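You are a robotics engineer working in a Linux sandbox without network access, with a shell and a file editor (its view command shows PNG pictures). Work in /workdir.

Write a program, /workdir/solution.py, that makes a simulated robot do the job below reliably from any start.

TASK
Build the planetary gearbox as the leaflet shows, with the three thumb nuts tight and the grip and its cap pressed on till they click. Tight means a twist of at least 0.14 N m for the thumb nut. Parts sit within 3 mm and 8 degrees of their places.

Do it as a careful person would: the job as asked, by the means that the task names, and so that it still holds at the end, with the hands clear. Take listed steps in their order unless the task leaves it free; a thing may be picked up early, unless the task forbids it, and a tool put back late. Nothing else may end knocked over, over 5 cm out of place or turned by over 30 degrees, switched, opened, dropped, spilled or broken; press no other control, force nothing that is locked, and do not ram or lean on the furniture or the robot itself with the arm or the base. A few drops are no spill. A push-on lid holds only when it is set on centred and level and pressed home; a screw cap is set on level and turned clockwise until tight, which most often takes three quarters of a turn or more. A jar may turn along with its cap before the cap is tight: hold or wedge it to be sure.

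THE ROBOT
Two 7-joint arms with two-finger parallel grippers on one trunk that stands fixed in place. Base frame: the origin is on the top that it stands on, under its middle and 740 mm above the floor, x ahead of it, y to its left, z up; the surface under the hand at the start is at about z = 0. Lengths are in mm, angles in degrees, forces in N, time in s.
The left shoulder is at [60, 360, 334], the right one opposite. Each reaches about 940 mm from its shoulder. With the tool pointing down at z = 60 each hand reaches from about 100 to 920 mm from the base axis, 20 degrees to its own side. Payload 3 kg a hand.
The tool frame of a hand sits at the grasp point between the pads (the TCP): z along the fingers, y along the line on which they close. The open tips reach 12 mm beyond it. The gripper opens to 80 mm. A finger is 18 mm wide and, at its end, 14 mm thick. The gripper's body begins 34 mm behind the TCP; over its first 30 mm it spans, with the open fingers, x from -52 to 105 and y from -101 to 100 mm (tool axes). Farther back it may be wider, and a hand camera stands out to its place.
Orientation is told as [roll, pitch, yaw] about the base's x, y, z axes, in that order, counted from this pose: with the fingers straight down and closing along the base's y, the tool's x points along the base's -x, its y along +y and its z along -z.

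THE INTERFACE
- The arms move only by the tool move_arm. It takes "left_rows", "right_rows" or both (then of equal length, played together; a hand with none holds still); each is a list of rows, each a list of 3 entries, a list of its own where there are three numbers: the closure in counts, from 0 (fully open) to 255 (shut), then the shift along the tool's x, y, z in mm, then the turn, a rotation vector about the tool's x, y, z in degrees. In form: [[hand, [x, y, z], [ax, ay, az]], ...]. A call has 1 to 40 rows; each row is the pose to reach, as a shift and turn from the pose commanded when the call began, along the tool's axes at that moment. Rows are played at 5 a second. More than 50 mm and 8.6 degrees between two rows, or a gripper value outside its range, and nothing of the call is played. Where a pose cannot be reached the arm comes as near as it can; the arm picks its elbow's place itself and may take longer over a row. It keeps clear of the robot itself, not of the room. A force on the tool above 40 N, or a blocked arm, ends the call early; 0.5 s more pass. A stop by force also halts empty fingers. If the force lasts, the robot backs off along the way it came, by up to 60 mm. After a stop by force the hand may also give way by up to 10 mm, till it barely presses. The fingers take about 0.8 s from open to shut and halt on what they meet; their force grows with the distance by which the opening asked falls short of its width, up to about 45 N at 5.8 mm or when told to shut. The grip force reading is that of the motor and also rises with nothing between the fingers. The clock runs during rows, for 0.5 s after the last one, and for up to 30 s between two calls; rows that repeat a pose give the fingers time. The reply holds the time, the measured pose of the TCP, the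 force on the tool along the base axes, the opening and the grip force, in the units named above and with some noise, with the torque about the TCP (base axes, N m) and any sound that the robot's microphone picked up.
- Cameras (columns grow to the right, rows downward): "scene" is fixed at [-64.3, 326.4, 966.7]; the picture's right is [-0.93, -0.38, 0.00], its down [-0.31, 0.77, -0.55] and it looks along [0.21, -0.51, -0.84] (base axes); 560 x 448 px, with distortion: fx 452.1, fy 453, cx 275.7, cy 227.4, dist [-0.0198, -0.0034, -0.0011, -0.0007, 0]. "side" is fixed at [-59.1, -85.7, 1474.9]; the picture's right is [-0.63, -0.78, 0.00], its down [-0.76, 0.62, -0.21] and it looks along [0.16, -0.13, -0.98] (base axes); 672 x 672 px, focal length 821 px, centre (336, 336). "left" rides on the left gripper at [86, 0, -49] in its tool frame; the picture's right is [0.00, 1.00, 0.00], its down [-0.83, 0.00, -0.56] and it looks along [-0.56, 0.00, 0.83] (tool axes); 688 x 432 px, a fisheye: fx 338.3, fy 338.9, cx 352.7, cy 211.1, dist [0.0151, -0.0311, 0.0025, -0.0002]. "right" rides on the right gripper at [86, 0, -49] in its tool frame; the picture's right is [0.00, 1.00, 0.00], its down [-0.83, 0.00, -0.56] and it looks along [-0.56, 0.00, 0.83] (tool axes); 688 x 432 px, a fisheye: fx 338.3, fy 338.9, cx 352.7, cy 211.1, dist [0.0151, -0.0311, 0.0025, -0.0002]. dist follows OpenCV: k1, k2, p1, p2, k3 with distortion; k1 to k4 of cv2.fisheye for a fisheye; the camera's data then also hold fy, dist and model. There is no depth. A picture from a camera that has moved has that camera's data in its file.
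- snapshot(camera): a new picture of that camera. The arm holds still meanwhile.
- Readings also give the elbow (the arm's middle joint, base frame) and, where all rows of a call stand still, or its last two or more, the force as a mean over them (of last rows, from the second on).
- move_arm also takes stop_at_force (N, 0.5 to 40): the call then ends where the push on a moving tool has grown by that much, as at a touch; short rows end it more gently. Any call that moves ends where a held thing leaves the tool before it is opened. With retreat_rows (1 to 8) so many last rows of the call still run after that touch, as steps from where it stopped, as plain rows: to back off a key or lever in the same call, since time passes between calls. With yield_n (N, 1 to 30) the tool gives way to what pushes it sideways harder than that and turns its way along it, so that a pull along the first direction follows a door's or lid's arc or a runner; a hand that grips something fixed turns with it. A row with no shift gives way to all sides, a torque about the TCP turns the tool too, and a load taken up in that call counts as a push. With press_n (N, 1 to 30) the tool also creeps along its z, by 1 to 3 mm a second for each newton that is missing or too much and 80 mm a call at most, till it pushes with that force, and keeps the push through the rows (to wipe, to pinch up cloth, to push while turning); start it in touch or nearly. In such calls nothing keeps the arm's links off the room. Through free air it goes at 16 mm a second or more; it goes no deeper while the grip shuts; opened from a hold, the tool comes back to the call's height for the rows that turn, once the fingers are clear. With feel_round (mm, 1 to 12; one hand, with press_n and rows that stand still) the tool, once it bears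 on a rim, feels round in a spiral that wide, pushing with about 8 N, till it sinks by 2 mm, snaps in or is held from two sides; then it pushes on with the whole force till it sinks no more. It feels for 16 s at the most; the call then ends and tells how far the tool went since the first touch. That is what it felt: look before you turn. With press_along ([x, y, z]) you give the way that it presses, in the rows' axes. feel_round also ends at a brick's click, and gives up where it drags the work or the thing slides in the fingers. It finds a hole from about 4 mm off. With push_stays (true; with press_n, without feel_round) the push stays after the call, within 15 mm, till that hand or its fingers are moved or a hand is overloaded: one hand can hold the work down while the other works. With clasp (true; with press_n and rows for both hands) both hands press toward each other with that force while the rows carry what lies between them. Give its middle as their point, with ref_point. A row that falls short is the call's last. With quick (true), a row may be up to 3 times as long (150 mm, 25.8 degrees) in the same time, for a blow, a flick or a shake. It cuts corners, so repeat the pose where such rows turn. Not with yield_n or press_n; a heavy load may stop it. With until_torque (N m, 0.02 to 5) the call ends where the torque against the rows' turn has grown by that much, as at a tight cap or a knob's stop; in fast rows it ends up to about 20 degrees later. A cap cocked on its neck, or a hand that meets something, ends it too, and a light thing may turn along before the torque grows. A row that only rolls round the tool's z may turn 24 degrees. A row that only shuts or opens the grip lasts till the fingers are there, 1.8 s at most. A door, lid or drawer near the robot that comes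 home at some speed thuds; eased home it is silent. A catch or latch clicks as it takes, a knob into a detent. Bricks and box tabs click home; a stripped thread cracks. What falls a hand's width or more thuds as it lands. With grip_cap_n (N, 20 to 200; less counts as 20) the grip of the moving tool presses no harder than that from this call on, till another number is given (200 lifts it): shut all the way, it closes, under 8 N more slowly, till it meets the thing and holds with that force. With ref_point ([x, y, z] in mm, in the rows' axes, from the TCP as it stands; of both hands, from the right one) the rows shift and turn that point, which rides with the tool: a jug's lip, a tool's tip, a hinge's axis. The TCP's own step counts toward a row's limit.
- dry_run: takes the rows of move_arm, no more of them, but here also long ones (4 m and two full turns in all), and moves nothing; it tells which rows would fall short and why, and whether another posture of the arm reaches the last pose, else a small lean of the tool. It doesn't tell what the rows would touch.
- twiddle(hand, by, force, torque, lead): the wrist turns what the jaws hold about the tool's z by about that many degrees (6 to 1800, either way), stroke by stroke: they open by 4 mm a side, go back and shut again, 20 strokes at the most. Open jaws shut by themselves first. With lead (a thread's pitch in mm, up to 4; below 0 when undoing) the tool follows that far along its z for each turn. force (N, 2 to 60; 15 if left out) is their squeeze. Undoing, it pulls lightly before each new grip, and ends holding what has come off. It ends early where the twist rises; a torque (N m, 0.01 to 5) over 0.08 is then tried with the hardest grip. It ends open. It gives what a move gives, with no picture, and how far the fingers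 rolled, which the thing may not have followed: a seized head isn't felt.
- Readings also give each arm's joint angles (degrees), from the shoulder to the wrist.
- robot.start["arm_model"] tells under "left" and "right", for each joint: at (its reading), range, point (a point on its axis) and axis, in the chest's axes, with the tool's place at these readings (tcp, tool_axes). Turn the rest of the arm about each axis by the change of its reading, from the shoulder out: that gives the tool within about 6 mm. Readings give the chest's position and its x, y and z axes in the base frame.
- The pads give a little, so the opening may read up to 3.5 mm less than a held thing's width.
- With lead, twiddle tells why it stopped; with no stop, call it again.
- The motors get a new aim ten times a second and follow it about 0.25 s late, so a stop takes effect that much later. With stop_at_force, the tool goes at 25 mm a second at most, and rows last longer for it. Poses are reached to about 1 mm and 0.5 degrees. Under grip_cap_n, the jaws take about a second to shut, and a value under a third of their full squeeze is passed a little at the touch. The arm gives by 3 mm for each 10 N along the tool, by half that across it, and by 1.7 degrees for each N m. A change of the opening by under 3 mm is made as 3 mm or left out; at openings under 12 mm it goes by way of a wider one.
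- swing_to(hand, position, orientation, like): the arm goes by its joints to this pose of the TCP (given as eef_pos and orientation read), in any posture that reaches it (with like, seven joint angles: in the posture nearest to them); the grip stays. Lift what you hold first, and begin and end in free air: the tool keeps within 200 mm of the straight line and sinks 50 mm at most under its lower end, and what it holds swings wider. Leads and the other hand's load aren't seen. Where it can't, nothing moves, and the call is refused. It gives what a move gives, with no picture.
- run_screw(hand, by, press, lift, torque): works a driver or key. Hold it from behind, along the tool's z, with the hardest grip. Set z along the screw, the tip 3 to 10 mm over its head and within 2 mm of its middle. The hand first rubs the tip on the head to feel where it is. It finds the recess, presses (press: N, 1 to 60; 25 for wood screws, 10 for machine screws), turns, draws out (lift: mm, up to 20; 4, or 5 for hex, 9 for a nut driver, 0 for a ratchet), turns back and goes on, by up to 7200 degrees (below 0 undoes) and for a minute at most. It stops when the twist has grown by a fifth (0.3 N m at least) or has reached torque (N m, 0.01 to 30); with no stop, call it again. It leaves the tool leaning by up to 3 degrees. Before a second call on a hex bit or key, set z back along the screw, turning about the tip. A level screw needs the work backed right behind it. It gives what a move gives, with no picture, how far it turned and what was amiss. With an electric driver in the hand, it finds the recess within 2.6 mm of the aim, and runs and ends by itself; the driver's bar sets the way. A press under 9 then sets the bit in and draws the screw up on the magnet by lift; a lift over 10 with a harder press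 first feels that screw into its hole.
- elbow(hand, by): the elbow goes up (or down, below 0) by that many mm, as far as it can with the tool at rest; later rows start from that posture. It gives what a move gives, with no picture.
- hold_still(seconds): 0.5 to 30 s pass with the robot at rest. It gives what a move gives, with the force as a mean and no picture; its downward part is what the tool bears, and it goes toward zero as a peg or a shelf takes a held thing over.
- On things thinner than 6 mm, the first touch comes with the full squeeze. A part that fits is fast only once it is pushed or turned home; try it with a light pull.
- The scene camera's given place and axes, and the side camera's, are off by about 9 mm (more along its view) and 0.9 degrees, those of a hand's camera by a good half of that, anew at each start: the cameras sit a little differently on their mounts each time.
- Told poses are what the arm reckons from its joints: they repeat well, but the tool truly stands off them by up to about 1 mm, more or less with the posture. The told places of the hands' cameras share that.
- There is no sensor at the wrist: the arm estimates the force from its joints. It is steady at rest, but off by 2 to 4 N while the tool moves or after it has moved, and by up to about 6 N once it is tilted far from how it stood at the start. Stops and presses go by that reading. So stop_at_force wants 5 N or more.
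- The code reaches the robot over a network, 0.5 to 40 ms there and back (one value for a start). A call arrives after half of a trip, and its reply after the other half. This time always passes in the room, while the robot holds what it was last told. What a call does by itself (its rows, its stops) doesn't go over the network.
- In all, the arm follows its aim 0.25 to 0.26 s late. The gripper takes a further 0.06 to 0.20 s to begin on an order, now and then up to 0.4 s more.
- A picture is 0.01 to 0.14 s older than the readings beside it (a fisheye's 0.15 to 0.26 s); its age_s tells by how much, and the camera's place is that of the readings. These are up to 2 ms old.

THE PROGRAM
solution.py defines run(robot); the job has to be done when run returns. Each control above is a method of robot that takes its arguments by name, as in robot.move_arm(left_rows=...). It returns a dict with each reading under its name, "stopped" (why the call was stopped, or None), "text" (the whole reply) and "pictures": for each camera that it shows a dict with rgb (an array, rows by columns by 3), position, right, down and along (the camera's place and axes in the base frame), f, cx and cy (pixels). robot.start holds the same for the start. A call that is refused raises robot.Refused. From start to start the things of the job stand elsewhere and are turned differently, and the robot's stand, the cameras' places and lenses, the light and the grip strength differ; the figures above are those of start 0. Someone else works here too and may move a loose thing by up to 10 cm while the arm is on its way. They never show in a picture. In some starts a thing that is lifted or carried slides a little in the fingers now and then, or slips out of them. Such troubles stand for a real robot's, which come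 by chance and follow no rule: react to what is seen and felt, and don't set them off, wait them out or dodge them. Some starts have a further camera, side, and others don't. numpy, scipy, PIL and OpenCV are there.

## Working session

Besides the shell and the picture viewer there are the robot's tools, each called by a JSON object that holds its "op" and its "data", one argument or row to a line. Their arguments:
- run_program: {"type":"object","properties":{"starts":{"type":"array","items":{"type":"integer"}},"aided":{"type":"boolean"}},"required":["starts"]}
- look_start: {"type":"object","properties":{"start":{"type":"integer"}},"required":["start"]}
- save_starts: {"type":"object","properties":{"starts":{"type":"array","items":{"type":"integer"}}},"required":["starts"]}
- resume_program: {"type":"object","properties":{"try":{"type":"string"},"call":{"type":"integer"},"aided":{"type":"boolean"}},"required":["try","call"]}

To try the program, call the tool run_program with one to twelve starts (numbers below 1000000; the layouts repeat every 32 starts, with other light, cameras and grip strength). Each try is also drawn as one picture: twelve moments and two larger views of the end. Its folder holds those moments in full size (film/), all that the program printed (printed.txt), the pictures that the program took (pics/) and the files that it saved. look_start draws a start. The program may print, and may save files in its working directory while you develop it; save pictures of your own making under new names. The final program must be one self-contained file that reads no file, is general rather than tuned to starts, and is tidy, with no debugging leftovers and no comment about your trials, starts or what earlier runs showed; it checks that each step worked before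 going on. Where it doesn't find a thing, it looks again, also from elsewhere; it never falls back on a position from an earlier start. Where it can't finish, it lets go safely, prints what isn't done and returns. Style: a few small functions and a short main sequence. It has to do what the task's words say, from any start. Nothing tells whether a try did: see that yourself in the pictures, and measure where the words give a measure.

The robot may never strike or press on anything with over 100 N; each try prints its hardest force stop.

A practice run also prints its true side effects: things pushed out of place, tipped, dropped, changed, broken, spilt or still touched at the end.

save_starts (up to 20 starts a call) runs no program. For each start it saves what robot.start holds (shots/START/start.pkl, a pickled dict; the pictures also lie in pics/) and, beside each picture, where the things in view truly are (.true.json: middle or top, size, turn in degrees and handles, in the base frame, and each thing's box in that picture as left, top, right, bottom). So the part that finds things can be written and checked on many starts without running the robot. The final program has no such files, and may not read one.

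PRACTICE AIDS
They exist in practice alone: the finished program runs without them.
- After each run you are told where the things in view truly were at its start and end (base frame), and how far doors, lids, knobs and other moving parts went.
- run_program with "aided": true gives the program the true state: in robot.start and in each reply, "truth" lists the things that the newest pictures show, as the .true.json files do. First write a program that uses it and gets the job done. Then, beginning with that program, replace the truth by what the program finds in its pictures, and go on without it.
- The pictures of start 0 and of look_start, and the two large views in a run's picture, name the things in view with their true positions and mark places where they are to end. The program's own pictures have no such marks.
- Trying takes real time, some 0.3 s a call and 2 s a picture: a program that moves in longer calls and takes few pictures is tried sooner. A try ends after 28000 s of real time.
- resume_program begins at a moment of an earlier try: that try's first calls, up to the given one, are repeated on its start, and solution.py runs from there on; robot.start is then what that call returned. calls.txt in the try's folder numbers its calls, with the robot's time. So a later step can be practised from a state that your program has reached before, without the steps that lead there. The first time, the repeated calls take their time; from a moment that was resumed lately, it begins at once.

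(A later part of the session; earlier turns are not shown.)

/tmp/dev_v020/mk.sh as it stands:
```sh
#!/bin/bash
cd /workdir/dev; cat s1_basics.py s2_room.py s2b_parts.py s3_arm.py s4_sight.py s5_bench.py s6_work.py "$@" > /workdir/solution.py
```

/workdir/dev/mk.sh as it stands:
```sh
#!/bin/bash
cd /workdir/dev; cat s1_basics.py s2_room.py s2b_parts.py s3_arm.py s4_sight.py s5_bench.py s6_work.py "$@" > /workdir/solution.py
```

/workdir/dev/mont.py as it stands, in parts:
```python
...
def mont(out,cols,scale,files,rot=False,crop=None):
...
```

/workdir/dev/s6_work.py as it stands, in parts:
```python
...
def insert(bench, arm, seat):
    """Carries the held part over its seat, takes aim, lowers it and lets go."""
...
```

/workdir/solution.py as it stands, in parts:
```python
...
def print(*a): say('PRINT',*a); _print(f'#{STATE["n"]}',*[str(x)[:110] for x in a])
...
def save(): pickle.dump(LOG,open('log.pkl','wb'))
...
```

View /workdir/runs/030_start195/film.png

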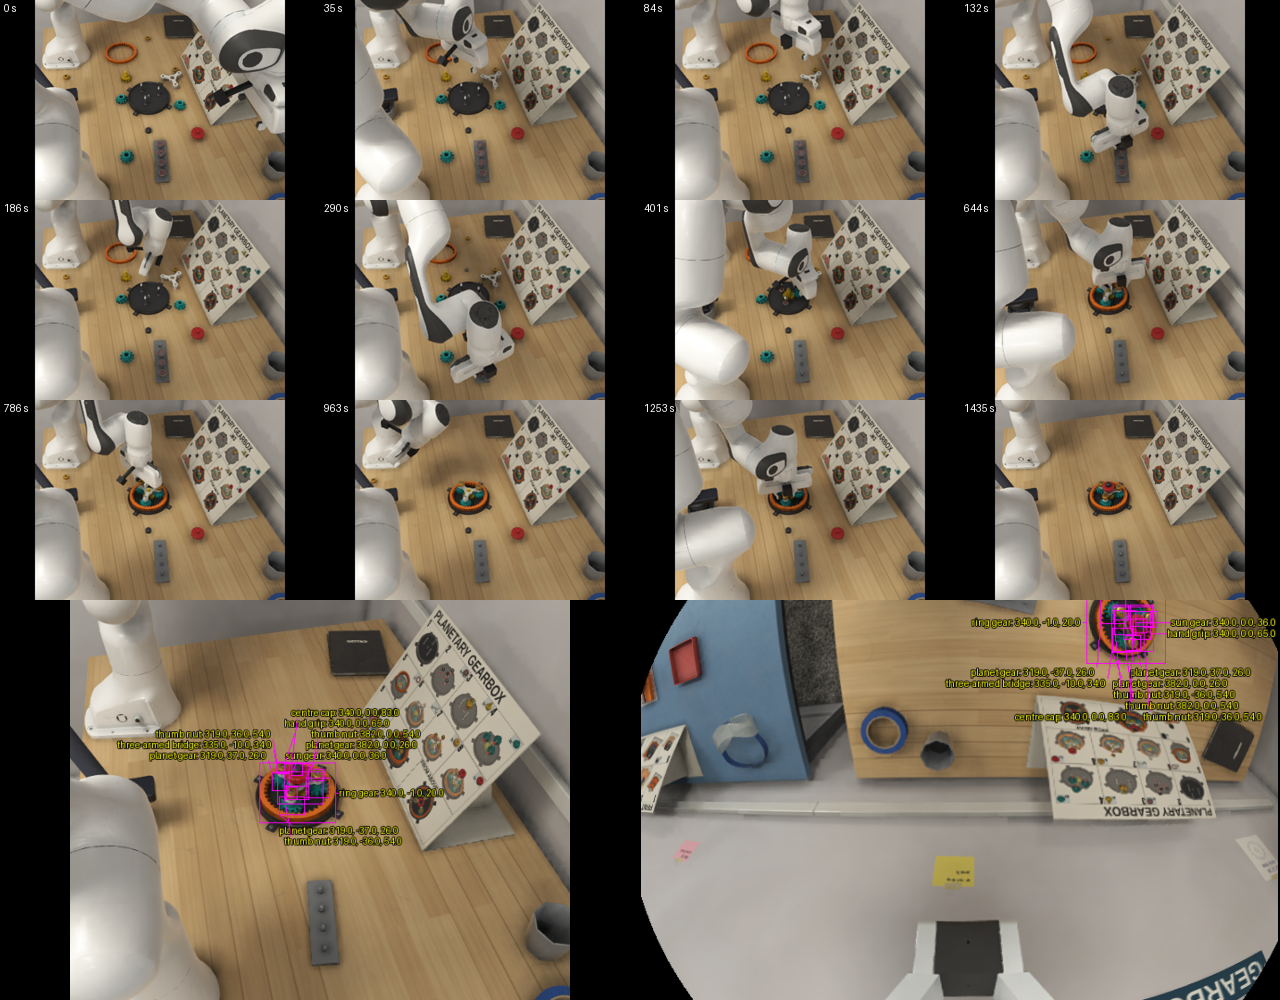

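```bash
cd /workdir/dev; cat > ends.py <<'E'
"""ends.py RUN out.png: first and last film frame of every start of a run"""
import sys,glob
from PIL import Image,ImageDraw
ds=sorted(glob.glob(f'/workdir/runs/{sys.argv[1]}_start*'))
W,H=320,200
out=Image.new('RGB',(6*260,((len(ds)+2)//3)*H))
for k,d in enumerate(ds):
    im=Image.open(d+'/film.png')
    for j,(x,y) in enumerate([(0,0),(960,400)]):
        out.paste(im.crop((x+30,y,x+290,y+H)),((k%3*2+j)*260,k//3*H))
    ImageDraw.Draw(out).text((k%3*520+8,k//3*H+4),d.split('start')[1],fill=(255,0,0))
out.save(sys.argv[2])
E
python3 ends.py 030 /tmp/e.png; ./mk.sh; python3 -c "
import ast,sys
src=open('/workdir/solution.py').read(); t=ast.parse(src)
import re
names=set()
for n in ast.walk(t):
    if isinstance(n,(ast.FunctionDef,ast.ClassDef)): names.add(n.name)
for n in t.body:
    if isinstance(n,ast.Assign):
        for x in ast.walk(n):
            if isinstance(x,ast.Name) and isinstance(x.ctx,ast.Store): names.add(x.id)
for n in sorted(names):
    if len(re.findall(r'\b'+n+r'\b',src))<2: print('unused',n)
print(len(src.splitlines()), max(map(len,src.splitlines())))
"
```

```text
unused __post_init__
unused run
1482 141
```

View /tmp/e.png

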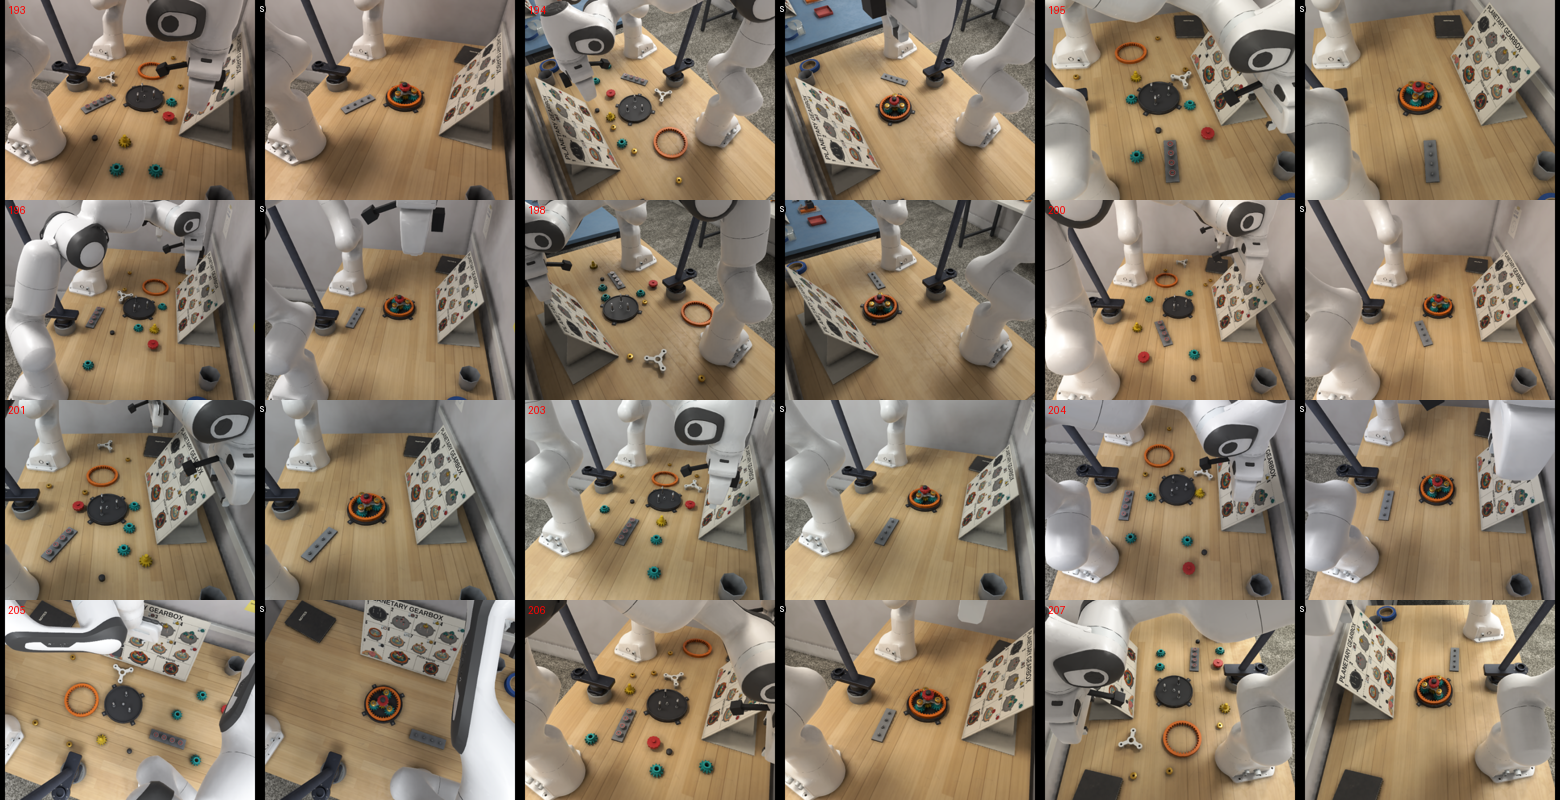

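{"op": "run_program", "data": {
  "starts": [208,209,210,211,212,213,214,215,216,217,218,219]
}}

```text
start 208: the program ran to its end; ended at 1474 s after 800 calls; force stops 0; side effects: none; picture: runs/031_start208/film.png
truly, at the start (base frame, mm): skate bearing middle [251.0, -343.0, 19.0], turned -89.0 degrees; skate bearing middle [252.0, -379.0, 19.0], turned -89.0 degrees; skate bearing middle [252.0, -415.0, 19.0], turned -89.0 degrees; skate bearing middle [253.0, -451.0, 19.0], turned -89.0 degrees; sun gear middle [387.0, -490.0, 23.0], turned 58.0 degrees; planet gear middle [455.0, -392.0, 12.0], turned 59.0 degrees; planet gear middle [474.0, -487.0, 12.0], turned 156.0 degrees; planet gear middle [193.0, -208.0, 12.0], turned 53.0 degrees; ring gear middle [184.0, -59.0, 8.0], turned 17.0 degrees; three-armed bridge middle [385.0, 9.0, 13.0], turned -124.0 degrees; thumb nut middle [289.0, 168.0, 7.0], turned -35.0 degrees; thumb nut middle [156.0, 146.0, 7.0], turned 149.0 degrees; thumb nut middle [374.0, 187.0, 7.0], turned -143.0 degrees; hand grip middle [54.0, -510.0, 18.0], turned -113.0 degrees; centre cap middle [172.0, -368.0, 8.0], turned 114.0 degrees; gearbox leaflet middle [630.0, -234.0, 133.0], turned -89.0 degrees
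truly, at the end (base frame, mm): skate bearing middle [382.0, -200.0, 18.0], turned 13.0 degrees; skate bearing middle [319.0, -164.0, 18.0], turned -14.0 degrees; skate bearing middle [340.0, -200.0, 18.0], turned -89.0 degrees; skate bearing middle [319.0, -236.0, 18.0], turned -44.0 degrees; sun gear middle [340.0, -200.0, 36.0], turned 150.0 degrees; planet gear middle [382.0, -200.0, 26.0], turned 62.0 degrees; planet gear middle [319.0, -236.0, 26.0], turned 149.0 degrees; planet gear middle [319.0, -163.0, 26.0], turned 90.0 degrees; ring gear middle [340.0, -200.0, 20.0], turned 60.0 degrees; three-armed bridge middle [351.0, -200.0, 34.0], turned -90.0 degrees; thumb nut middle [319.0, -164.0, 54.0], turned -88.0 degrees; thumb nut middle [319.0, -236.0, 54.0], turned -15.0 degrees; thumb nut middle [382.0, -200.0, 54.0], turned -148.0 degrees; hand grip middle [340.0, -200.0, 65.0], turned 61.0 degrees; centre cap middle [172.0, -368.0, 8.0], turned 114.0 degrees
Trying again, since the cap is not between the fingers.
Trying again, since no hand can take the cap.
Trying again, since no hand can take the cap.
Trying again, since no hand can take the cap.
Trying again, since no hand can take the cap.
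Trying again, since no hand can take the cap.
Trying again, since no hand can take the cap.
Trying again, since no hand can take the cap.
Trying again, since no hand can take the cap.
Trying again, since no hand can take the cap.
Trying again, since no hand can take the cap.
Trying again, since no hand can take the cap.
Trying again, since no hand can take the cap.
Trying again, since no hand can take the cap.
Trying again, since no hand can take the cap.
Trying again, since no hand can take the cap.
Stopped, since the cap could not be brought to its place. Not done: cap

start 209: the program ran to its end; ended at 1172 s after 639 calls; force stops 0; side effects: none; picture: runs/031_start209/film.png
truly, at the start (base frame, mm): skate bearing middle [356.0, -41.0, 19.0], turned -107.0 degrees; skate bearing middle [345.0, -76.0, 19.0], turned -107.0 degrees; skate bearing middle [334.0, -110.0, 19.0], turned -107.0 degrees; skate bearing middle [323.0, -144.0, 19.0], turned -107.0 degrees; sun gear middle [481.0, -202.0, 23.0], turned 89.0 degrees; planet gear middle [426.0, -28.0, 12.0], turned -180.0 degrees; planet gear middle [320.0, -254.0, 12.0], turned -65.0 degrees; planet gear middle [41.0, -88.0, 12.0], turned 161.0 degrees; ring gear middle [293.0, 328.0, 8.0], turned -89.0 degrees; three-armed bridge middle [445.0, 234.0, 13.0], turned -115.0 degrees; thumb nut middle [157.0, 131.0, 7.0], turned 30.0 degrees; thumb nut middle [355.0, 465.0, 7.0], turned -138.0 degrees; thumb nut middle [503.0, 139.0, 7.0], turned 21.0 degrees; hand grip middle [171.0, -250.0, 18.0], turned -125.0 degrees; centre cap middle [537.0, -246.0, 8.0], turned -3.0 degrees; gearbox leaflet middle [643.0, 110.0, 133.0], turned -89.0 degrees
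truly, at the end (base frame, mm): skate bearing middle [340.0, 100.0, 18.0], turned -92.0 degrees; skate bearing middle [382.0, 100.0, 18.0], turned -83.0 degrees; skate bearing middle [319.0, 136.0, 18.0], turned -79.0 degrees; skate bearing middle [319.0, 64.0, 18.0], turned -123.0 degrees; sun gear middle [340.0, 100.0, 36.0], turned 90.0 degrees; planet gear middle [382.0, 100.0, 26.0], turned -151.0 degrees; planet gear middle [319.0, 136.0, 26.0], turned -59.0 degrees; planet gear middle [319.0, 64.0, 26.0], turned -30.0 degrees; ring gear middle [340.0, 100.0, 20.0], turned -110.0 degrees; three-armed bridge middle [335.0, 91.0, 34.0], turned 150.0 degrees; thumb nut middle [382.0, 100.0, 54.0], turned 14.0 degrees; thumb nut middle [319.0, 64.0, 54.0], turned 132.0 degrees; thumb nut middle [319.0, 136.0, 54.0], turned 81.0 degrees; hand grip middle [340.0, 100.0, 65.0], turned -30.0 degrees; centre cap middle [340.0, 100.0, 83.0], turned -2.0 degrees
The gearbox is built.

start 210: the program ran to its end; ended at 1184 s after 634 calls; force stops 0; side effects: none; picture: runs/031_start210/film.png
truly, at the start (base frame, mm): skate bearing middle [270.0, -127.0, 19.0], turned -118.0 degrees; skate bearing middle [253.0, -159.0, 19.0], turned -118.0 degrees; skate bearing middle [237.0, -191.0, 19.0], turned -118.0 degrees; skate bearing middle [220.0, -223.0, 19.0], turned -118.0 degrees; sun gear middle [422.0, -77.0, 23.0], turned 41.0 degrees; planet gear middle [228.0, -378.0, 12.0], turned -67.0 degrees; planet gear middle [413.0, -214.0, 12.0], turned -128.0 degrees; planet gear middle [115.0, -148.0, 12.0], turned 169.0 degrees; ring gear middle [154.0, 148.0, 8.0], turned 177.0 degrees; three-armed bridge middle [317.0, 125.0,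 13.0], turned -162.0 degrees; thumb nut middle [312.0, 256.0, 7.0], turned 46.0 degrees; thumb nut middle [398.0, 285.0, 7.0], turned -100.0 degrees; thumb nut middle [279.0, 311.0, 7.0], turned -2.0 degrees; hand grip middle [139.0, 8.0, 18.0], turned 129.0 degrees; centre cap middle [397.0, -327.0, 8.0], turned 148.0 degrees; printed pot middle [610.0, -420.0, 35.0], turned -90.0 degrees
truly, at the end (base frame, mm): skate bearing middle [290.0, 0.0, 18.0], turned -88.0 degrees; skate bearing middle [332.0, 0.0, 18.0], turned -81.0 degrees; skate bearing middle [269.0, 36.0, 18.0], turned -88.0 degrees; skate bearing middle [269.0, -36.0, 18.0], turned -102.0 degrees; sun gear middle [290.0, 0.0, 36.0], turned 30.0 degrees; planet gear middle [269.0, -36.0, 26.0], turned 30.0 degrees; planet gear middle [269.0, 36.0, 26.0], turned -119.0 degrees; planet gear middle [332.0, 0.0, 26.0], turned -120.0 degrees; ring gear middle [290.0, 0.0, 20.0], turned 110.0 degrees; three-armed bridge middle [285.0, -9.0, 34.0], turned 150.0 degrees; thumb nut middle [332.0, 0.0, 54.0], turned 32.0 degrees; thumb nut middle [269.0, 36.0, 54.0], turned -99.0 degrees; thumb nut middle [269.0, -36.0, 54.0], turned -46.0 degrees; hand grip middle [290.0, 0.0, 65.0], turned 150.0 degrees; centre cap middle [290.0, 0.0, 83.0], turned 163.0 degrees
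Trying again, since stopped in row 7 (right hand): the held thing left the tool; the commanded pose is now the measured one.
The gearbox is built.

start 211: the program ran to its end; ended at 1304 s after 699 calls; force stops 0; side effects: none; picture: runs/031_start211/film.png
truly, at the start (base frame, mm): skate bearing middle [161.0, -223.0, 19.0], turned -54.0 degrees; skate bearing middle [182.0, -252.0, 19.0], turned -54.0 degrees; skate bearing middle [203.0, -281.0, 19.0], turned -54.0 degrees; skate bearing middle [225.0, -310.0, 19.0], turned -54.0 degrees; sun gear middle [344.0, -505.0, 23.0], turned 133.0 degrees; planet gear middle [410.0, -309.0, 12.0], turned -142.0 degrees; planet gear middle [285.0, -394.0, 12.0], turned 157.0 degrees; planet gear middle [170.0, -83.0, 12.0], turned -51.0 degrees; ring gear middle [189.0, 107.0, 8.0], turned -126.0 degrees; three-armed bridge middle [383.0, 67.0, 13.0], turned -129.0 degrees; thumb nut middle [184.0, 305.0, 7.0], turned -116.0 degrees; thumb nut middle [532.0, 279.0, 7.0], turned -74.0 degrees; thumb nut middle [281.0, 297.0, 7.0], turned -162.0 degrees; hand grip middle [431.0, -140.0, 18.0], turned 10.0 degrees; centre cap middle [359.0, -410.0, 8.0], turned -119.0 degrees; gearbox leaflet middle [635.0, 31.0, 133.0], turned -90.0 degrees
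truly, at the end (base frame, mm): skate bearing middle [382.0, -50.0, 18.0], turned -10.0 degrees; skate bearing middle [319.0, -86.0, 18.0], turned -8.0 degrees; skate bearing middle [319.0, -14.0, 18.0], turned 51.0 degrees; skate bearing middle [340.0, -50.0, 18.0], turned 79.0 degrees; sun gear middle [340.0, -50.0, 36.0], turned -150.0 degrees; planet gear middle [382.0, -50.0, 26.0], turned -151.0 degrees; planet gear middle [319.0, -86.0, 26.0], turned 120.0 degrees; planet gear middle [319.0, -14.0, 26.0], turned -29.0 degrees; ring gear middle [339.0, -51.0, 20.0], turned -160.0 degrees; three-armed bridge middle [335.0, -59.0, 34.0], turned 150.0 degrees; thumb nut middle [319.0, -14.0, 54.0], turned -85.0 degrees; thumb nut middle [319.0, -86.0, 54.0], turned 167.0 degrees; thumb nut middle [382.0, -50.0, 54.0], turned 156.0 degrees; hand grip middle [340.0, -50.0, 65.0], turned 30.0 degrees; centre cap middle [340.0, -50.0, 83.0], turned 151.0 degrees
The gearbox is built.

start 212: the program ran to its end; ended at 1189 s after 666 calls; force stops 0; side effects: none; picture: runs/031_start212/film.png
truly, at the start (base frame, mm): skate bearing middle [202.0, -19.0, 19.0], turned -92.0 degrees; skate bearing middle [201.0, -55.0, 19.0], turned -92.0 degrees; skate bearing middle [200.0, -91.0, 19.0], turned -92.0 degrees; skate bearing middle [198.0, -127.0, 19.0], turned -92.0 degrees; sun gear middle [412.0, -147.0, 23.0], turned 37.0 degrees; planet gear middle [380.0, -253.0, 12.0], turned -170.0 degrees; planet gear middle [149.0, 127.0, 12.0], turned -157.0 degrees; planet gear middle [152.0, -228.0, 12.0], turned 72.0 degrees; ring gear middle [280.0, 279.0, 8.0], turned -95.0 degrees; three-armed bridge middle [446.0, 27.0, 13.0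], turned 132.0 degrees; thumb nut middle [411.0, 382.0, 7.0], turned 179.0 degrees; thumb nut middle [262.0, 439.0, 7.0], turned 138.0 degrees; thumb nut middle [346.0, 453.0, 7.0], turned 123.0 degrees; hand grip middle [417.0, 187.0, 18.0], turned 100.0 degrees; centre cap middle [302.0, -221.0, 8.0], turned 130.0 degrees; gearbox leaflet middle [643.0, 38.0, 133.0], turned -90.0 degrees
truly, at the end (base frame, mm): skate bearing middle [340.0, 100.0, 18.0], turned -92.0 degrees; skate bearing middle [382.0, 100.0, 18.0], turned -106.0 degrees; skate bearing middle [319.0, 64.0, 18.0], turned -91.0 degrees; skate bearing middle [319.0, 136.0, 18.0], turned -59.0 degrees; sun gear middle [340.0, 100.0, 36.0], turned 30.0 degrees; planet gear middle [382.0, 100.0, 26.0], turned -121.0 degrees; planet gear middle [319.0, 136.0, 26.0], turned -120.0 degrees; planet gear middle [319.0, 64.0, 26.0], turned 90.0 degrees; ring gear middle [340.0, 100.0, 20.0], turned -120.0 degrees; three-armed bridge middle [335.0, 91.0, 34.0], turned 150.0 degrees; thumb nut middle [382.0, 100.0, 54.0], turned 134.0 degrees; thumb nut middle [319.0, 64.0, 54.0], turned -177.0 degrees; thumb nut middle [319.0, 136.0, 54.0], turned -143.0 degrees; hand grip middle [340.0, 100.0, 65.0], turned 0.0 degrees; centre cap middle [340.0, 100.0, 83.0], turned -175.0 degrees
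The gearbox is built.

start 213: the program ran to its end; ended at 1259 s after 723 calls; force stops 0; side effects: none; picture: runs/031_start213/film.png
truly, at the start (base frame, mm): skate bearing middle [245.0, -26.0, 19.0], turned -61.0 degrees; skate bearing middle [263.0, -57.0, 19.0], turned -61.0 degrees; skate bearing middle [280.0, -89.0, 19.0], turned -61.0 degrees; skate bearing middle [297.0, -121.0, 19.0], turned -61.0 degrees; sun gear middle [173.0, 118.0, 23.0], turned 12.0 degrees; planet gear middle [95.0, 42.0, 12.0], turned -65.0 degrees; planet gear middle [190.0, -221.0, 12.0], turned 127.0 degrees; planet gear middle [458.0, -97.0, 12.0], turned -1.0 degrees; ring gear middle [274.0, 319.0, 8.0], turned 59.0 degrees; three-armed bridge middle [457.0, 270.0, 13.0], turned -80.0 degrees; thumb nut middle [298.0, 514.0, 7.0], turned 17.0 degrees; thumb nut middle [111.0, 461.0, 7.0], turned -2.0 degrees; thumb nut middle [548.0, 321.0, 7.0], turned 175.0 degrees; hand grip middle [398.0, -202.0, 18.0], turned 140.0 degrees; centre cap middle [452.0, 117.0, 8.0], turned 100.0 degrees; gearbox leaflet middle [620.0, 27.0, 133.0], turned -90.0 degrees
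truly, at the end (base frame, mm): skate bearing middle [382.0, 100.0, 18.0], turned -32.0 degrees; skate bearing middle [319.0, 136.0, 18.0], turned -34.0 degrees; skate bearing middle [340.0, 100.0, 18.0], turned -57.0 degrees; skate bearing middle [319.0, 64.0, 18.0], turned -58.0 degrees; sun gear middle [340.0, 100.0, 36.0], turned 0.0 degrees; planet gear middle [319.0, 64.0, 26.0], turned -120.0 degrees; planet gear middle [319.0, 136.0, 26.0], turned -180.0 degrees; planet gear middle [382.0, 100.0, 26.0], turned -30.0 degrees; ring gear middle [340.0, 99.0, 20.0], turned 40.0 degrees; three-armed bridge middle [351.0, 100.0, 34.0], turned -90.0 degrees; thumb nut middle [319.0, 136.0, 54.0], turned 96.0 degrees; thumb nut middle [319.0, 64.0, 54.0], turned -75.0 degrees; thumb nut middle [382.0, 100.0, 54.0], turned 163.0 degrees; hand grip middle [340.0, 100.0, 65.0], turned -149.0 degrees; centre cap middle [340.0, 100.0, 83.0], turned 85.0 degrees
Trying again, since the planet gear is not between the fingers.
The gearbox is built.

start 214: the program ran to its end; ended at 1180 s after 633 calls; force stops 0; side effects: none; picture: runs/031_start214/film.png
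truly, at the start (base frame, mm): skate bearing middle [353.0, -288.0, 19.0], turned -109.0 degrees; skate bearing middle [341.0, -322.0, 19.0], turned -109.0 degrees; skate bearing middle [330.0, -356.0, 19.0], turned -109.0 degrees; skate bearing middle [318.0, -390.0, 19.0], turned -109.0 degrees; sun gear middle [445.0, -267.0, 23.0], turned 77.0 degrees; planet gear middle [372.0, -480.0, 12.0], turned -166.0 degrees; planet gear middle [202.0, -138.0, 12.0], turned 168.0 degrees; planet gear middle [504.0, -374.0, 12.0], turned -57.0 degrees; ring gear middle [305.0, 127.0, 8.0], turned -87.0 degrees; three-armed bridge middle [464.0, 85.0, 13.0], turned 104.0 degrees; thumb nut middle [122.0, 62.0, 7.0], turned -22.0 degrees; thumb nut middle [323.0, 328.0, 7.0], turned 49.0 degrees; thumb nut middle [505.0, 182.0, 7.0], turned -98.0 degrees; hand grip middle [239.0, -482.0, 18.0], turned -52.0 degrees; centre cap middle [456.0, -52.0, 8.0], turned 139.0 degrees; gearbox leaflet middle [634.0, -100.0, 133.0], turned -90.0 degrees
truly, at the end (base frame, mm): skate bearing middle [340.0, -100.0, 18.0], turned -94.0 degrees; skate bearing middle [382.0, -100.0, 18.0], turned -79.0 degrees; skate bearing middle [319.0, -63.0, 18.0], turned -101.0 degrees; skate bearing middle [319.0, -136.0, 18.0], turned -108.0 degrees; sun gear middle [340.0, -100.0, 36.0], turned 60.0 degrees; planet gear middle [319.0, -136.0, 26.0], turned -120.0 degrees; planet gear middle [382.0, -100.0, 26.0], turned -120.0 degrees; planet gear middle [319.0, -63.0, 26.0], turned 61.0 degrees; ring gear middle [339.0, -101.0, 20.0], turned -100.0 degrees; three-armed bridge middle [335.0, -109.0, 34.0], turned 150.0 degrees; thumb nut middle [319.0, -136.0, 54.0], turned -123.0 degrees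; thumb nut middle [319.0, -64.0, 54.0], turned 37.0 degrees; thumb nut middle [382.0, -100.0, 54.0], turned -82.0 degrees; hand grip middle [340.0, -100.0, 65.0], turned -30.0 degrees; centre cap middle [340.0, -100.0, 83.0], turned 168.0 degrees
The gearbox is built.

start 215: the program ran to its end; ended at 1527 s after 1079 calls; force stops 0; side effects: none; picture: runs/031_start215/film.png
truly, at the start (base frame, mm): skate bearing middle [232.0, -149.0, 19.0], turned -87.0 degrees; skate bearing middle [234.0, -185.0, 19.0], turned -87.0 degrees; skate bearing middle [236.0, -221.0, 19.0], turned -87.0 degrees; skate bearing middle [238.0, -257.0, 19.0], turned -87.0 degrees; sun gear middle [334.0, -269.0, 23.0], turned 57.0 degrees; planet gear middle [425.0, -338.0, 12.0], turned -56.0 degrees; planet gear middle [145.0, -151.0, 12.0], turned -130.0 degrees; planet gear middle [459.0, -170.0, 12.0], turned 49.0 degrees; ring gear middle [166.0, 101.0, 8.0], turned 71.0 degrees; three-armed bridge middle [371.0, 364.0, 13.0], turned 26.0 degrees; thumb nut middle [474.0, 123.0, 7.0], turned -44.0 degrees; thumb nut middle [389.0, 258.0, 7.0], turned -110.0 degrees; thumb nut middle [315.0, 234.0, 7.0], turned 90.0 degrees; hand grip middle [363.0, -128.0, 18.0], turned -161.0 degrees; centre cap middle [293.0, -188.0, 8.0], turned -140.0 degrees; gearbox leaflet middle [624.0, -6.0, 133.0], turned -89.0 degrees
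truly, at the end (base frame, mm): skate bearing middle [340.0, 0.0, 18.0], turned -72.0 degrees; skate bearing middle [382.0, 0.0, 18.0], turned -56.0 degrees; skate bearing middle [319.0, 36.0, 18.0], turned -56.0 degrees; skate bearing middle [319.0, -36.0, 18.0], turned -57.0 degrees; sun gear middle [341.0, 0.0, 36.0], turned 60.0 degrees; planet gear middle [320.0, -37.0, 26.0], turned -90.0 degrees; planet gear middle [382.0, 0.0, 26.0], turned -61.0 degrees; planet gear middle [319.0, 36.0, 26.0], turned 61.0 degrees; ring gear middle [340.0, -1.0, 20.0], turned 20.0 degrees; three-armed bridge middle [335.0, 9.0, 34.0], turned 30.0 degrees; thumb nut middle [382.0, 0.0, 54.0], turned -29.0 degrees; thumb nut middle [389.0, 258.0, 7.0], turned -110.0 degrees; thumb nut middle [278.0, 165.0, 7.0], turned -17.0 degrees; hand grip middle [363.0, -128.0, 18.0], turned -161.0 degrees; centre cap middle [293.0, -188.0, 8.0], turned -140.0 degrees
Trying again, since stopped in row 5 (right hand): the held thing left the tool; the commanded pose is now the measured one.
Trying again, since stopped in row 5 (right hand): the held thing left the tool; the commanded pose is now the measured one.
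Stopped, since the thumb nut could not be brought to its place. Not done: thumb nut, thumb nut, grip, cap

start 216: the program ran to its end; ended at 1632 s after 1157 calls; force stops 0; side effects: none; picture: runs/031_start216/film.png
truly, at the start (base frame, mm): skate bearing middle [117.0, -157.0, 19.0], turned -58.0 degrees; skate bearing middle [137.0, -187.0, 19.0], turned -58.0 degrees; skate bearing middle [156.0, -218.0, 19.0], turned -58.0 degrees; skate bearing middle [175.0, -248.0, 19.0], turned -58.0 degrees; sun gear middle [159.0, -73.0, 23.0], turned -105.0 degrees; planet gear middle [483.0, -11.0, 12.0], turned -175.0 degrees; planet gear middle [344.0, -121.0, 12.0], turned -105.0 degrees; planet gear middle [538.0, -378.0, 12.0], turned 95.0 degrees; ring gear middle [240.0, 240.0, 8.0], turned 121.0 degrees; three-armed bridge middle [436.0, 103.0, 13.0], turned 86.0 degrees; thumb nut middle [551.0, 326.0, 7.0], turned 24.0 degrees; thumb nut middle [397.0, 354.0, 7.0], turned 131.0 degrees; thumb nut middle [431.0, 205.0, 7.0], turned 162.0 degrees; hand grip middle [479.0, -280.0, 18.0], turned 41.0 degrees; centre cap middle [343.0, -220.0, 8.0], turned 98.0 degrees; gearbox leaflet middle [631.0, 7.0, 133.0], turned -87.0 degrees
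truly, at the end (base frame, mm): skate bearing middle [340.0, 0.0, 18.0], turned -29.0 degrees; skate bearing middle [382.0, 0.0, 18.0], turned 36.0 degrees; skate bearing middle [319.0, -36.0, 18.0], turned -60.0 degrees; skate bearing middle [319.0, 37.0, 18.0], turned -11.0 degrees; sun gear middle [340.0, 0.0, 36.0], turned -91.0 degrees; planet gear middle [319.0, 36.0, 26.0], turned 152.0 degrees; planet gear middle [382.0, 0.0, 26.0], turned -59.0 degrees; planet gear middle [319.0, -36.0, 26.0], turned 150.0 degrees; ring gear middle [339.0, -1.0, 20.0], turned 100.0 degrees; three-armed bridge middle [334.0, 10.0, 34.0], turned 30.0 degrees; thumb nut middle [551.0, 326.0, 7.0], turned 24.0 degrees; thumb nut middle [305.0, 192.0, 7.0], turned 80.0 degrees; thumb nut middle [382.0, 0.0, 54.0], turned 161.0 degrees; hand grip middle [479.0, -280.0, 18.0], turned 41.0 degrees; centre cap middle [343.0, -220.0, 8.0], turned 98.0 degrees
Trying again, since the bearing has tipped in the fingers.
Trying again, since stopped in row 5 (left hand): the held thing left the tool; the commanded pose is now the measured one.
Trying again, since stopped (right hand): the held thing left the tool; the commanded pose is now the measured one.
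Stopped, since the thumb nut could not be brought to its place. Not done: thumb nut, thumb nut, grip, cap

start 217: the program ran to its end; ended at 1154 s after 633 calls; force stops 0; side effects: none; picture: runs/031_start217/film.png
truly, at the start (base frame, mm): skate bearing middle [252.0, -200.0, 19.0], turned -59.0 degrees; skate bearing middle [270.0, -231.0, 19.0], turned -59.0 degrees; skate bearing middle [288.0, -262.0, 19.0], turned -59.0 degrees; skate bearing middle [307.0, -293.0, 19.0], turned -59.0 degrees; sun gear middle [479.0, -188.0, 23.0], turned -7.0 degrees; planet gear middle [463.0, -55.0, 12.0], turned -109.0 degrees; planet gear middle [186.0, 24.0, 12.0], turned 169.0 degrees; planet gear middle [176.0, -52.0, 12.0], turned -150.0 degrees; ring gear middle [233.0, 179.0, 8.0], turned 126.0 degrees; three-armed bridge middle [467.0, 81.0, 13.0], turned 7.0 degrees; thumb nut middle [501.0, 182.0, 7.0], turned 8.0 degrees; thumb nut middle [212.0, 324.0, 7.0], turned -30.0 degrees; thumb nut middle [431.0, 350.0, 7.0], turned -109.0 degrees; hand grip middle [404.0, -163.0, 18.0], turned -118.0 degrees; centre cap middle [360.0, -368.0, 8.0], turned 92.0 degrees; gearbox leaflet middle [634.0, 0.0, 133.0], turned -90.0 degrees
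truly, at the end (base frame, mm): skate bearing middle [340.0, 0.0, 18.0], turned -44.0 degrees; skate bearing middle [382.0, 0.0, 18.0], turned -39.0 degrees; skate bearing middle [319.0, 37.0, 18.0], turned -30.0 degrees; skate bearing middle [319.0, -36.0, 18.0], turned -53.0 degrees; sun gear middle [340.0, 0.0, 36.0], turned -30.0 degrees; planet gear middle [382.0, 0.0, 26.0], turned -91.0 degrees; planet gear middle [319.0, -36.0, 26.0], turned 120.0 degrees; planet gear middle [319.0, 36.0, 26.0], turned -118.0 degrees; ring gear middle [340.0, 0.0, 20.0], turned 100.0 degrees; three-armed bridge middle [335.0, 9.0, 34.0], turned 30.0 degrees; thumb nut middle [382.0, 0.0, 54.0], turned 38.0 degrees; thumb nut middle [319.0, -36.0, 54.0], turned -29.0 degrees; thumb nut middle [319.0, 36.0, 54.0], turned -150.0 degrees; hand grip middle [340.0, 0.0, 65.0], turned -60.0 degrees; centre cap middle [340.0, 0.0, 83.0], turned 107.0 degrees
The gearbox is built.

start 218: the program ran to its end; ended at 1184 s after 639 calls; force stops 0; side effects: none; picture: runs/031_start218/film.png
truly, at the start (base frame, mm): skate bearing middle [311.0, -147.0, 19.0], turned -104.0 degrees; skate bearing middle [302.0, -182.0, 19.0], turned -104.0 degrees; skate bearing middle [293.0, -217.0, 19.0], turned -104.0 degrees; skate bearing middle [285.0, -252.0, 19.0], turned -104.0 degrees; sun gear middle [386.0, -104.0, 23.0], turned 143.0 degrees; planet gear middle [472.0, 96.0, 12.0], turned -151.0 degrees; planet gear middle [191.0, -247.0, 12.0], turned 170.0 degrees; planet gear middle [86.0, -13.0, 12.0], turned -5.0 degrees; ring gear middle [311.0, 228.0, 8.0], turned 89.0 degrees; three-armed bridge middle [465.0, 292.0, 13.0], turned -10.0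 degrees; thumb nut middle [386.0, 101.0, 7.0], turned 41.0 degrees; thumb nut middle [331.0, 435.0, 7.0], turned 67.0 degrees; thumb nut middle [105.0, 156.0, 7.0], turned 57.0 degrees; hand grip middle [70.0, -81.0, 18.0], turned -92.0 degrees; centre cap middle [460.0, -189.0, 8.0], turned -22.0 degrees; gearbox leaflet middle [621.0, 16.0, 133.0], turned -90.0 degrees
truly, at the end (base frame, mm): skate bearing middle [340.0, 0.0, 18.0], turned -104.0 degrees; skate bearing middle [382.0, 0.0, 18.0], turned -80.0 degrees; skate bearing middle [319.0, 37.0, 18.0], turned -93.0 degrees; skate bearing middle [319.0, -37.0, 18.0], turned -103.0 degrees; sun gear middle [340.0, 0.0, 36.0], turned 150.0 degrees; planet gear middle [382.0, 0.0, 26.0], turned -150.0 degrees; planet gear middle [319.0, 37.0, 26.0], turned -150.0 degrees; planet gear middle [319.0, -37.0, 26.0], turned -1.0 degrees; ring gear middle [341.0, 0.0, 20.0], turned 150.0 degrees; three-armed bridge middle [351.0, 0.0, 34.0], turned -90.0 degrees; thumb nut middle [382.0, 0.0, 54.0], turned 86.0 degrees; thumb nut middle [319.0, -36.0, 54.0], turned 124.0 degrees; thumb nut middle [319.0, 36.0, 54.0], turned 30.0 degrees; hand grip middle [340.0, 0.0, 65.0], turned 30.0 degrees; centre cap middle [340.0, 0.0, 83.0], turned -38.0 degrees
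The gearbox is built.

start 219: the program ran to its end; ended at 1162 s after 628 calls; force stops 0; side effects: none; picture: runs/031_start219/film.png
truly, at the start (base frame, mm): skate bearing middle [279.0, -121.0, 19.0], turned -98.0 degrees; skate bearing middle [275.0, -156.0, 19.0], turned -98.0 degrees; skate bearing middle [270.0, -192.0, 19.0], turned -98.0 degrees; skate bearing middle [265.0, -228.0, 19.0], turned -98.0 degrees; sun gear middle [183.0, 169.0, 23.0], turned 63.0 degrees; planet gear middle [399.0, 101.0, 12.0], turned 129.0 degrees; planet gear middle [53.0, -153.0, 12.0], turned -130.0 degrees; planet gear middle [372.0, -238.0, 12.0], turned 18.0 degrees; ring gear middle [236.0, 371.0, 8.0], turned 175.0 degrees; three-armed bridge middle [408.0, 237.0, 13.0], turned 122.0 degrees; thumb nut middle [154.0, 41.0, 7.0], turned -75.0 degrees; thumb nut middle [379.0, 346.0, 7.0], turned 49.0 degrees; thumb nut middle [437.0, 380.0, 7.0], turned -150.0 degrees; hand grip middle [450.0, -142.0, 18.0], turned -84.0 degrees; centre cap middle [134.0, -155.0, 8.0], turned 112.0 degrees; gearbox leaflet middle [586.0, 149.0, 133.0], turned -91.0 degrees
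truly, at the end (base frame, mm): skate bearing middle [290.0, 50.0, 18.0], turned -97.0 degrees; skate bearing middle [332.0, 50.0, 18.0], turned -69.0 degrees; skate bearing middle [269.0, 86.0, 18.0], turned -73.0 degrees; skate bearing middle [269.0, 13.0, 18.0], turned -138.0 degrees; sun gear middle [290.0, 50.0, 36.0], turned 66.0 degrees; planet gear middle [332.0, 50.0, 26.0], turned 85.0 degrees; planet gear middle [269.0, 13.0, 26.0], turned -159.0 degrees; planet gear middle [269.0, 86.0, 26.0], turned 116.0 degrees; ring gear middle [289.0, 50.0, 20.0], turned 128.0 degrees; three-armed bridge middle [285.0, 41.0, 34.0], turned 150.0 degrees; thumb nut middle [332.0, 50.0, 54.0], turned -106.0 degrees; thumb nut middle [269.0, 86.0, 54.0], turned 50.0 degrees; thumb nut middle [269.0, 14.0, 54.0], turned 134.0 degrees; hand grip middle [290.0, 50.0, 65.0], turned -30.0 degrees; centre cap middle [290.0, 50.0, 83.0], turned 141.0 degrees
Trying again, since stopped (right hand): the held thing left the tool; the commanded pose is now the measured one.
Trying again, since stopped (left hand): the held thing left the tool; the commanded pose is now the measured one.
The gearbox is built.
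```

```bash
cd /workdir; cp -r dev/old/v021 /tmp/x 2>/dev/null; mkdir -p dev/old/v031; cp dev/s[1-6]*.py dev/old/v031/; ls runs/031_start215 runs/031_start215/pics | head -30; ls runs/031_start215/pics | wc -l; sed -n '1,5p;480,560p' runs/031_start215/calls.txt | cut -c1-200; cat dev/sh.py; cat dev/ol.py
```

```text
runs/031_start215:
calls.txt
film
film.png
pics
printed.txt
solution.py

runs/031_start215/pics:
000_left.json
000_left.png
000_right.json
000_right.png
000_scene.json
000_scene.png
000_side.json
000_side.png
009_right.json
009_right.png
014_right.json
014_right.png
018_right.json
018_right.png
023_right.json
023_right.png
027_right.json
027_right.png
032_right.json
032_right.png
036_right.json
418
1 1.0 s move_arm
2 2.7 s swing_to
3 3.6 s move_arm
4 5.2 s swing_to
5 6.9 s swing_to
480 682.5 s hold_still
481 682.5 s snapshot
482 684.1 s move_arm
483 685.6 s move_arm
484 686.6 s hold_still
485 686.7 s snapshot
486 688.3 s move_arm
487 689.4 s hold_still
488 689.4 s snapshot
489 691.0 s move_arm
490 691.7 s move_arm
491 694.1 s swing_to
492 694.2 s dry_run
493 695.2 s hold_still
494 695.2 s snapshot
495 697.8 s swing_to
496 697.8 s dry_run
497 698.8 s hold_still
498 698.8 s snapshot
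499 701.0 s swing_to
500 702.7 s swing_to
501 702.7 s dry_run
502 703.7 s hold_still
503 703.8 s snapshot
504 706.2 s swing_to
505 708.3 s swing_to
506 710.4 s swing_to
507 710.4 s dry_run
508 711.4 s hold_still
509 711.4 s snapshot
510 721.0 s move_arm
511 722.6 s swing_to
512 724.2 s swing_to
513 724.2 s dry_run
514 725.2 s hold_still
515 725.3 s snapshot
516 726.9 s move_arm
517 728.4 s move_arm
518 729.4 s hold_still
519 729.4 s snapshot
520 730.9 s move_arm
521 731.9 s hold_still
522 732.0 s snapshot
523 733.6 s move_arm
524 737.0 s swing_to
525 737.0 s dry_run
526 738.1 s hold_still
527 738.1 s snapshot
528 743.5 s move_arm
529 745.6 s move_arm
530 747.0 s move_arm
531 748.5 s move_arm
532 751.3 s swing_to
533 753.1 s swing_to
534 753.1 s dry_run
535 754.2 s hold_still
536 754.2 s snapshot
537 756.7 s swing_to
538 756.7 s dry_run
539 757.7 s hold_still
540 757.8 s snapshot
541 759.9 s swing_to
542 761.5 s swing_to
543 761.6 s dry_run
544 762.6 s hold_still
545 762.6 s snapshot
546 765.1 s swing_to
547 767.1 s swing_to
548 769.0 s swing_to
549 769.1 s dry_run
550 770.1 s hold_still
551 770.1 s snapshot
552 780.6 s move_arm
553 782.6 s swing_to
554 782.6 s dry_run
555 783.7 s hold_still
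556 783.7 s snapshot
557 785.3 s move_arm
558 786.8 s move_arm
559 787.8 s hold_still
560 787.9 s snapshot
# usage: sh.py run out cols size  call-numbers...   (closeups round the last fit, or whole picture if size=0)
exec(open('/workdir/dev/ol.py').read())
run,out,cols,size=sys.argv[1],sys.argv[2],int(sys.argv[3]),int(sys.argv[4]);L=logs(run);ims=[]
for n in sys.argv[5:]:
    whole=n.endswith('w');n=int(n.rstrip('w'))
    l=min(L,key=lambda l:abs(l['n']-n));v=mkview(l);fits=[f for f in l.get('fits',[]) if f[0] in KINDS]
    if fits and not whole: ims.append(closeup(v,KINDS[fits[-1][0]],fits[-1][1],size,f"{l['n']} {l['tag']}"))
    else:
        im=bgr(v)
        for name,p in fits[-1:]: draw(im,v,KINDS[name],p)
        im=cv2.resize(im[::-1,::-1],None,fx=size/432,fy=size/432,interpolation=cv2.INTER_AREA);cv2.putText(im,f"{l['n']} {l['tag']}",(2,12),0,.42,(255,255,0));ims.append(im)
    if fits:
        p=fits[-1][1];T=[t for t in l['truth'] or [] if NAMES.get(t['name']) is KINDS[fits[-1][0]]]
        if T: t=min(T,key=lambda t:length(np.array(t['centre'])-p[:3,3]));print(l['n'],l['tag'],p[:3,3],{k:x for k,x in t.items() if k not in('box',)})
mont(out,cols,1,ims)
# offline helpers
exec(open('/workdir/dev/plan.py').read().split("if __"+"name__")[0])
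import glob,re
from mont import mont
KINDS={k.name:k for k in COUNTS}
def load(path):
    d=pickle.load(open(path,'rb'));r=Rb();r.start=d['start'];b=Bench(r)
    P=lambda ps:[Part(KINDS[n],*r) for n,*r in ps]
    b.base,b.loose,b.built,b.pegs=d['base'],P(d['loose']),SEATS[:d['built']],d['pegs'];vars(b.room).update(d['room'])
    for a,x in zip(b.arms,d['arms']): vars(a).update(x)
    return b
def cks(run): return sorted(glob.glob(f'/workdir/runs/{run}/ck_*.pkl'),key=lambda f:int(re.findall(r'ck_(\d+)',f)[0]))
def logs(run):
    L=pickle.load(open(f'/workdir/runs/{run}/log.pkl','rb'))
    F=sorted([f for f in glob.glob(f'/workdir/runs/{run}/pics/*.png') if not f.split('/')[-1].startswith('000_')],key=lambda f:int(f.split('/')[-1].split('_')[0]))
    if L and 'rgb' not in L[0]['pic']:
        for l,f in zip(L[::-1],F[::-1]): l['file']=f
    return L
def mkview(l):
    s=l['cam'];T=tool_pose(l['read'][s+'_eef_pos'],*l['read'][s+'_orientation'][::-1])
    return View(dict(l['pic'],rgb=cv2.imread(l['file'])[...,::-1]) if 'file' in l else l['pic'],T,l['mount'],l['read'].get(s+'_grip_width',80))
_v=open('/workdir/dev/vis.py').read(); exec(_v[_v.index('def bgr'):])
```

```bash
cd /workdir/dev; cat mont.py; cat > pm.py <<'E'
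"""pm.py RUN_start out cols scale n0 n1 : montage of the pictures whose snapshot call numbers lie in n0..n1 (no log needed)"""
import sys,glob,cv2,json,numpy as np
from mont import mont
run,out,cols,scale,n0,n1=sys.argv[1],sys.argv[2],int(sys.argv[3]),float(sys.argv[4]),int(sys.argv[5]),int(sys.argv[6])
F=sorted([f for f in glob.glob(f'/workdir/runs/{run}/pics/*.png') if not f.split('/')[-1].startswith('000_')],key=lambda f:int(f.split('/')[-1].split('_')[0]))
N=[int(l.split()[0]) for l in open(f'/workdir/runs/{run}/calls.txt') if 'snapshot' in l]
ims=[]
for n,f in zip(N[::-1],F[::-1]):
    if n0<=n<=n1:
        im=cv2.imread(f)[::-1,::-1]
        if len(sys.argv)>7: im=im[40:330,190:490]
        im=cv2.resize(im,None,fx=scale,fy=scale,interpolation=cv2.INTER_AREA);cv2.putText(im,f"{n} {f.split('/')[-1][:-4]}",(2,12),0,.42,(255,255,0));ims.insert(0,im)
mont(out,cols,1,ims)
E
python3 pm.py 031_start215 /tmp/a.png 7 0.7 480 700 crop; ls /workdir/runs/031_start215/pics | tail -4
```

```text
import sys,cv2,numpy as np
# usage: mont.py out cols scale [rot] files...
def mont(out,cols,scale,files,rot=False,crop=None):
    ims=[]
    for f in files:
        im=cv2.imread(f) if isinstance(f,str) else f
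        if crop: im=im[crop[1]:crop[3],crop[0]:crop[2]]
        if rot: im=im[::-1,::-1]
        im=cv2.resize(im,None,fx=scale,fy=scale,interpolation=cv2.INTER_CUBIC if scale>1 else cv2.INTER_AREA)
        if isinstance(f,str): cv2.putText(im,f.split('/')[-1][:-4],(4,14),0,.5,(255,255,0),1)
        ims.append(im)
    h=max(i.shape[0] for i in ims);w=max(i.shape[1] for i in ims)
    R=-(-len(ims)//cols);W=np.zeros((R*h,cols*w,3),np.uint8)
    for k,i in enumerate(ims): W[(k//cols)*h:(k//cols)*h+i.shape[0],(k%cols)*w:(k%cols)*w+i.shape[1]]=i
    cv2.imwrite(out,W)
if __name__=='__main__':
    a=sys.argv[1:];out,cols,scale=a[0],int(a[1]),float(a[2]);a=a[3:];rot=False;crop=None
    if a[0]=='rot':rot=True;a=a[1:]
    if a[0].startswith('crop='):crop=[int(v) for v in a[0][5:].split(',')];a=a[1:]
    mont(out,cols,scale,a,rot,crop)
993_right.json
993_right.png
997_right.json
997_right.png
```

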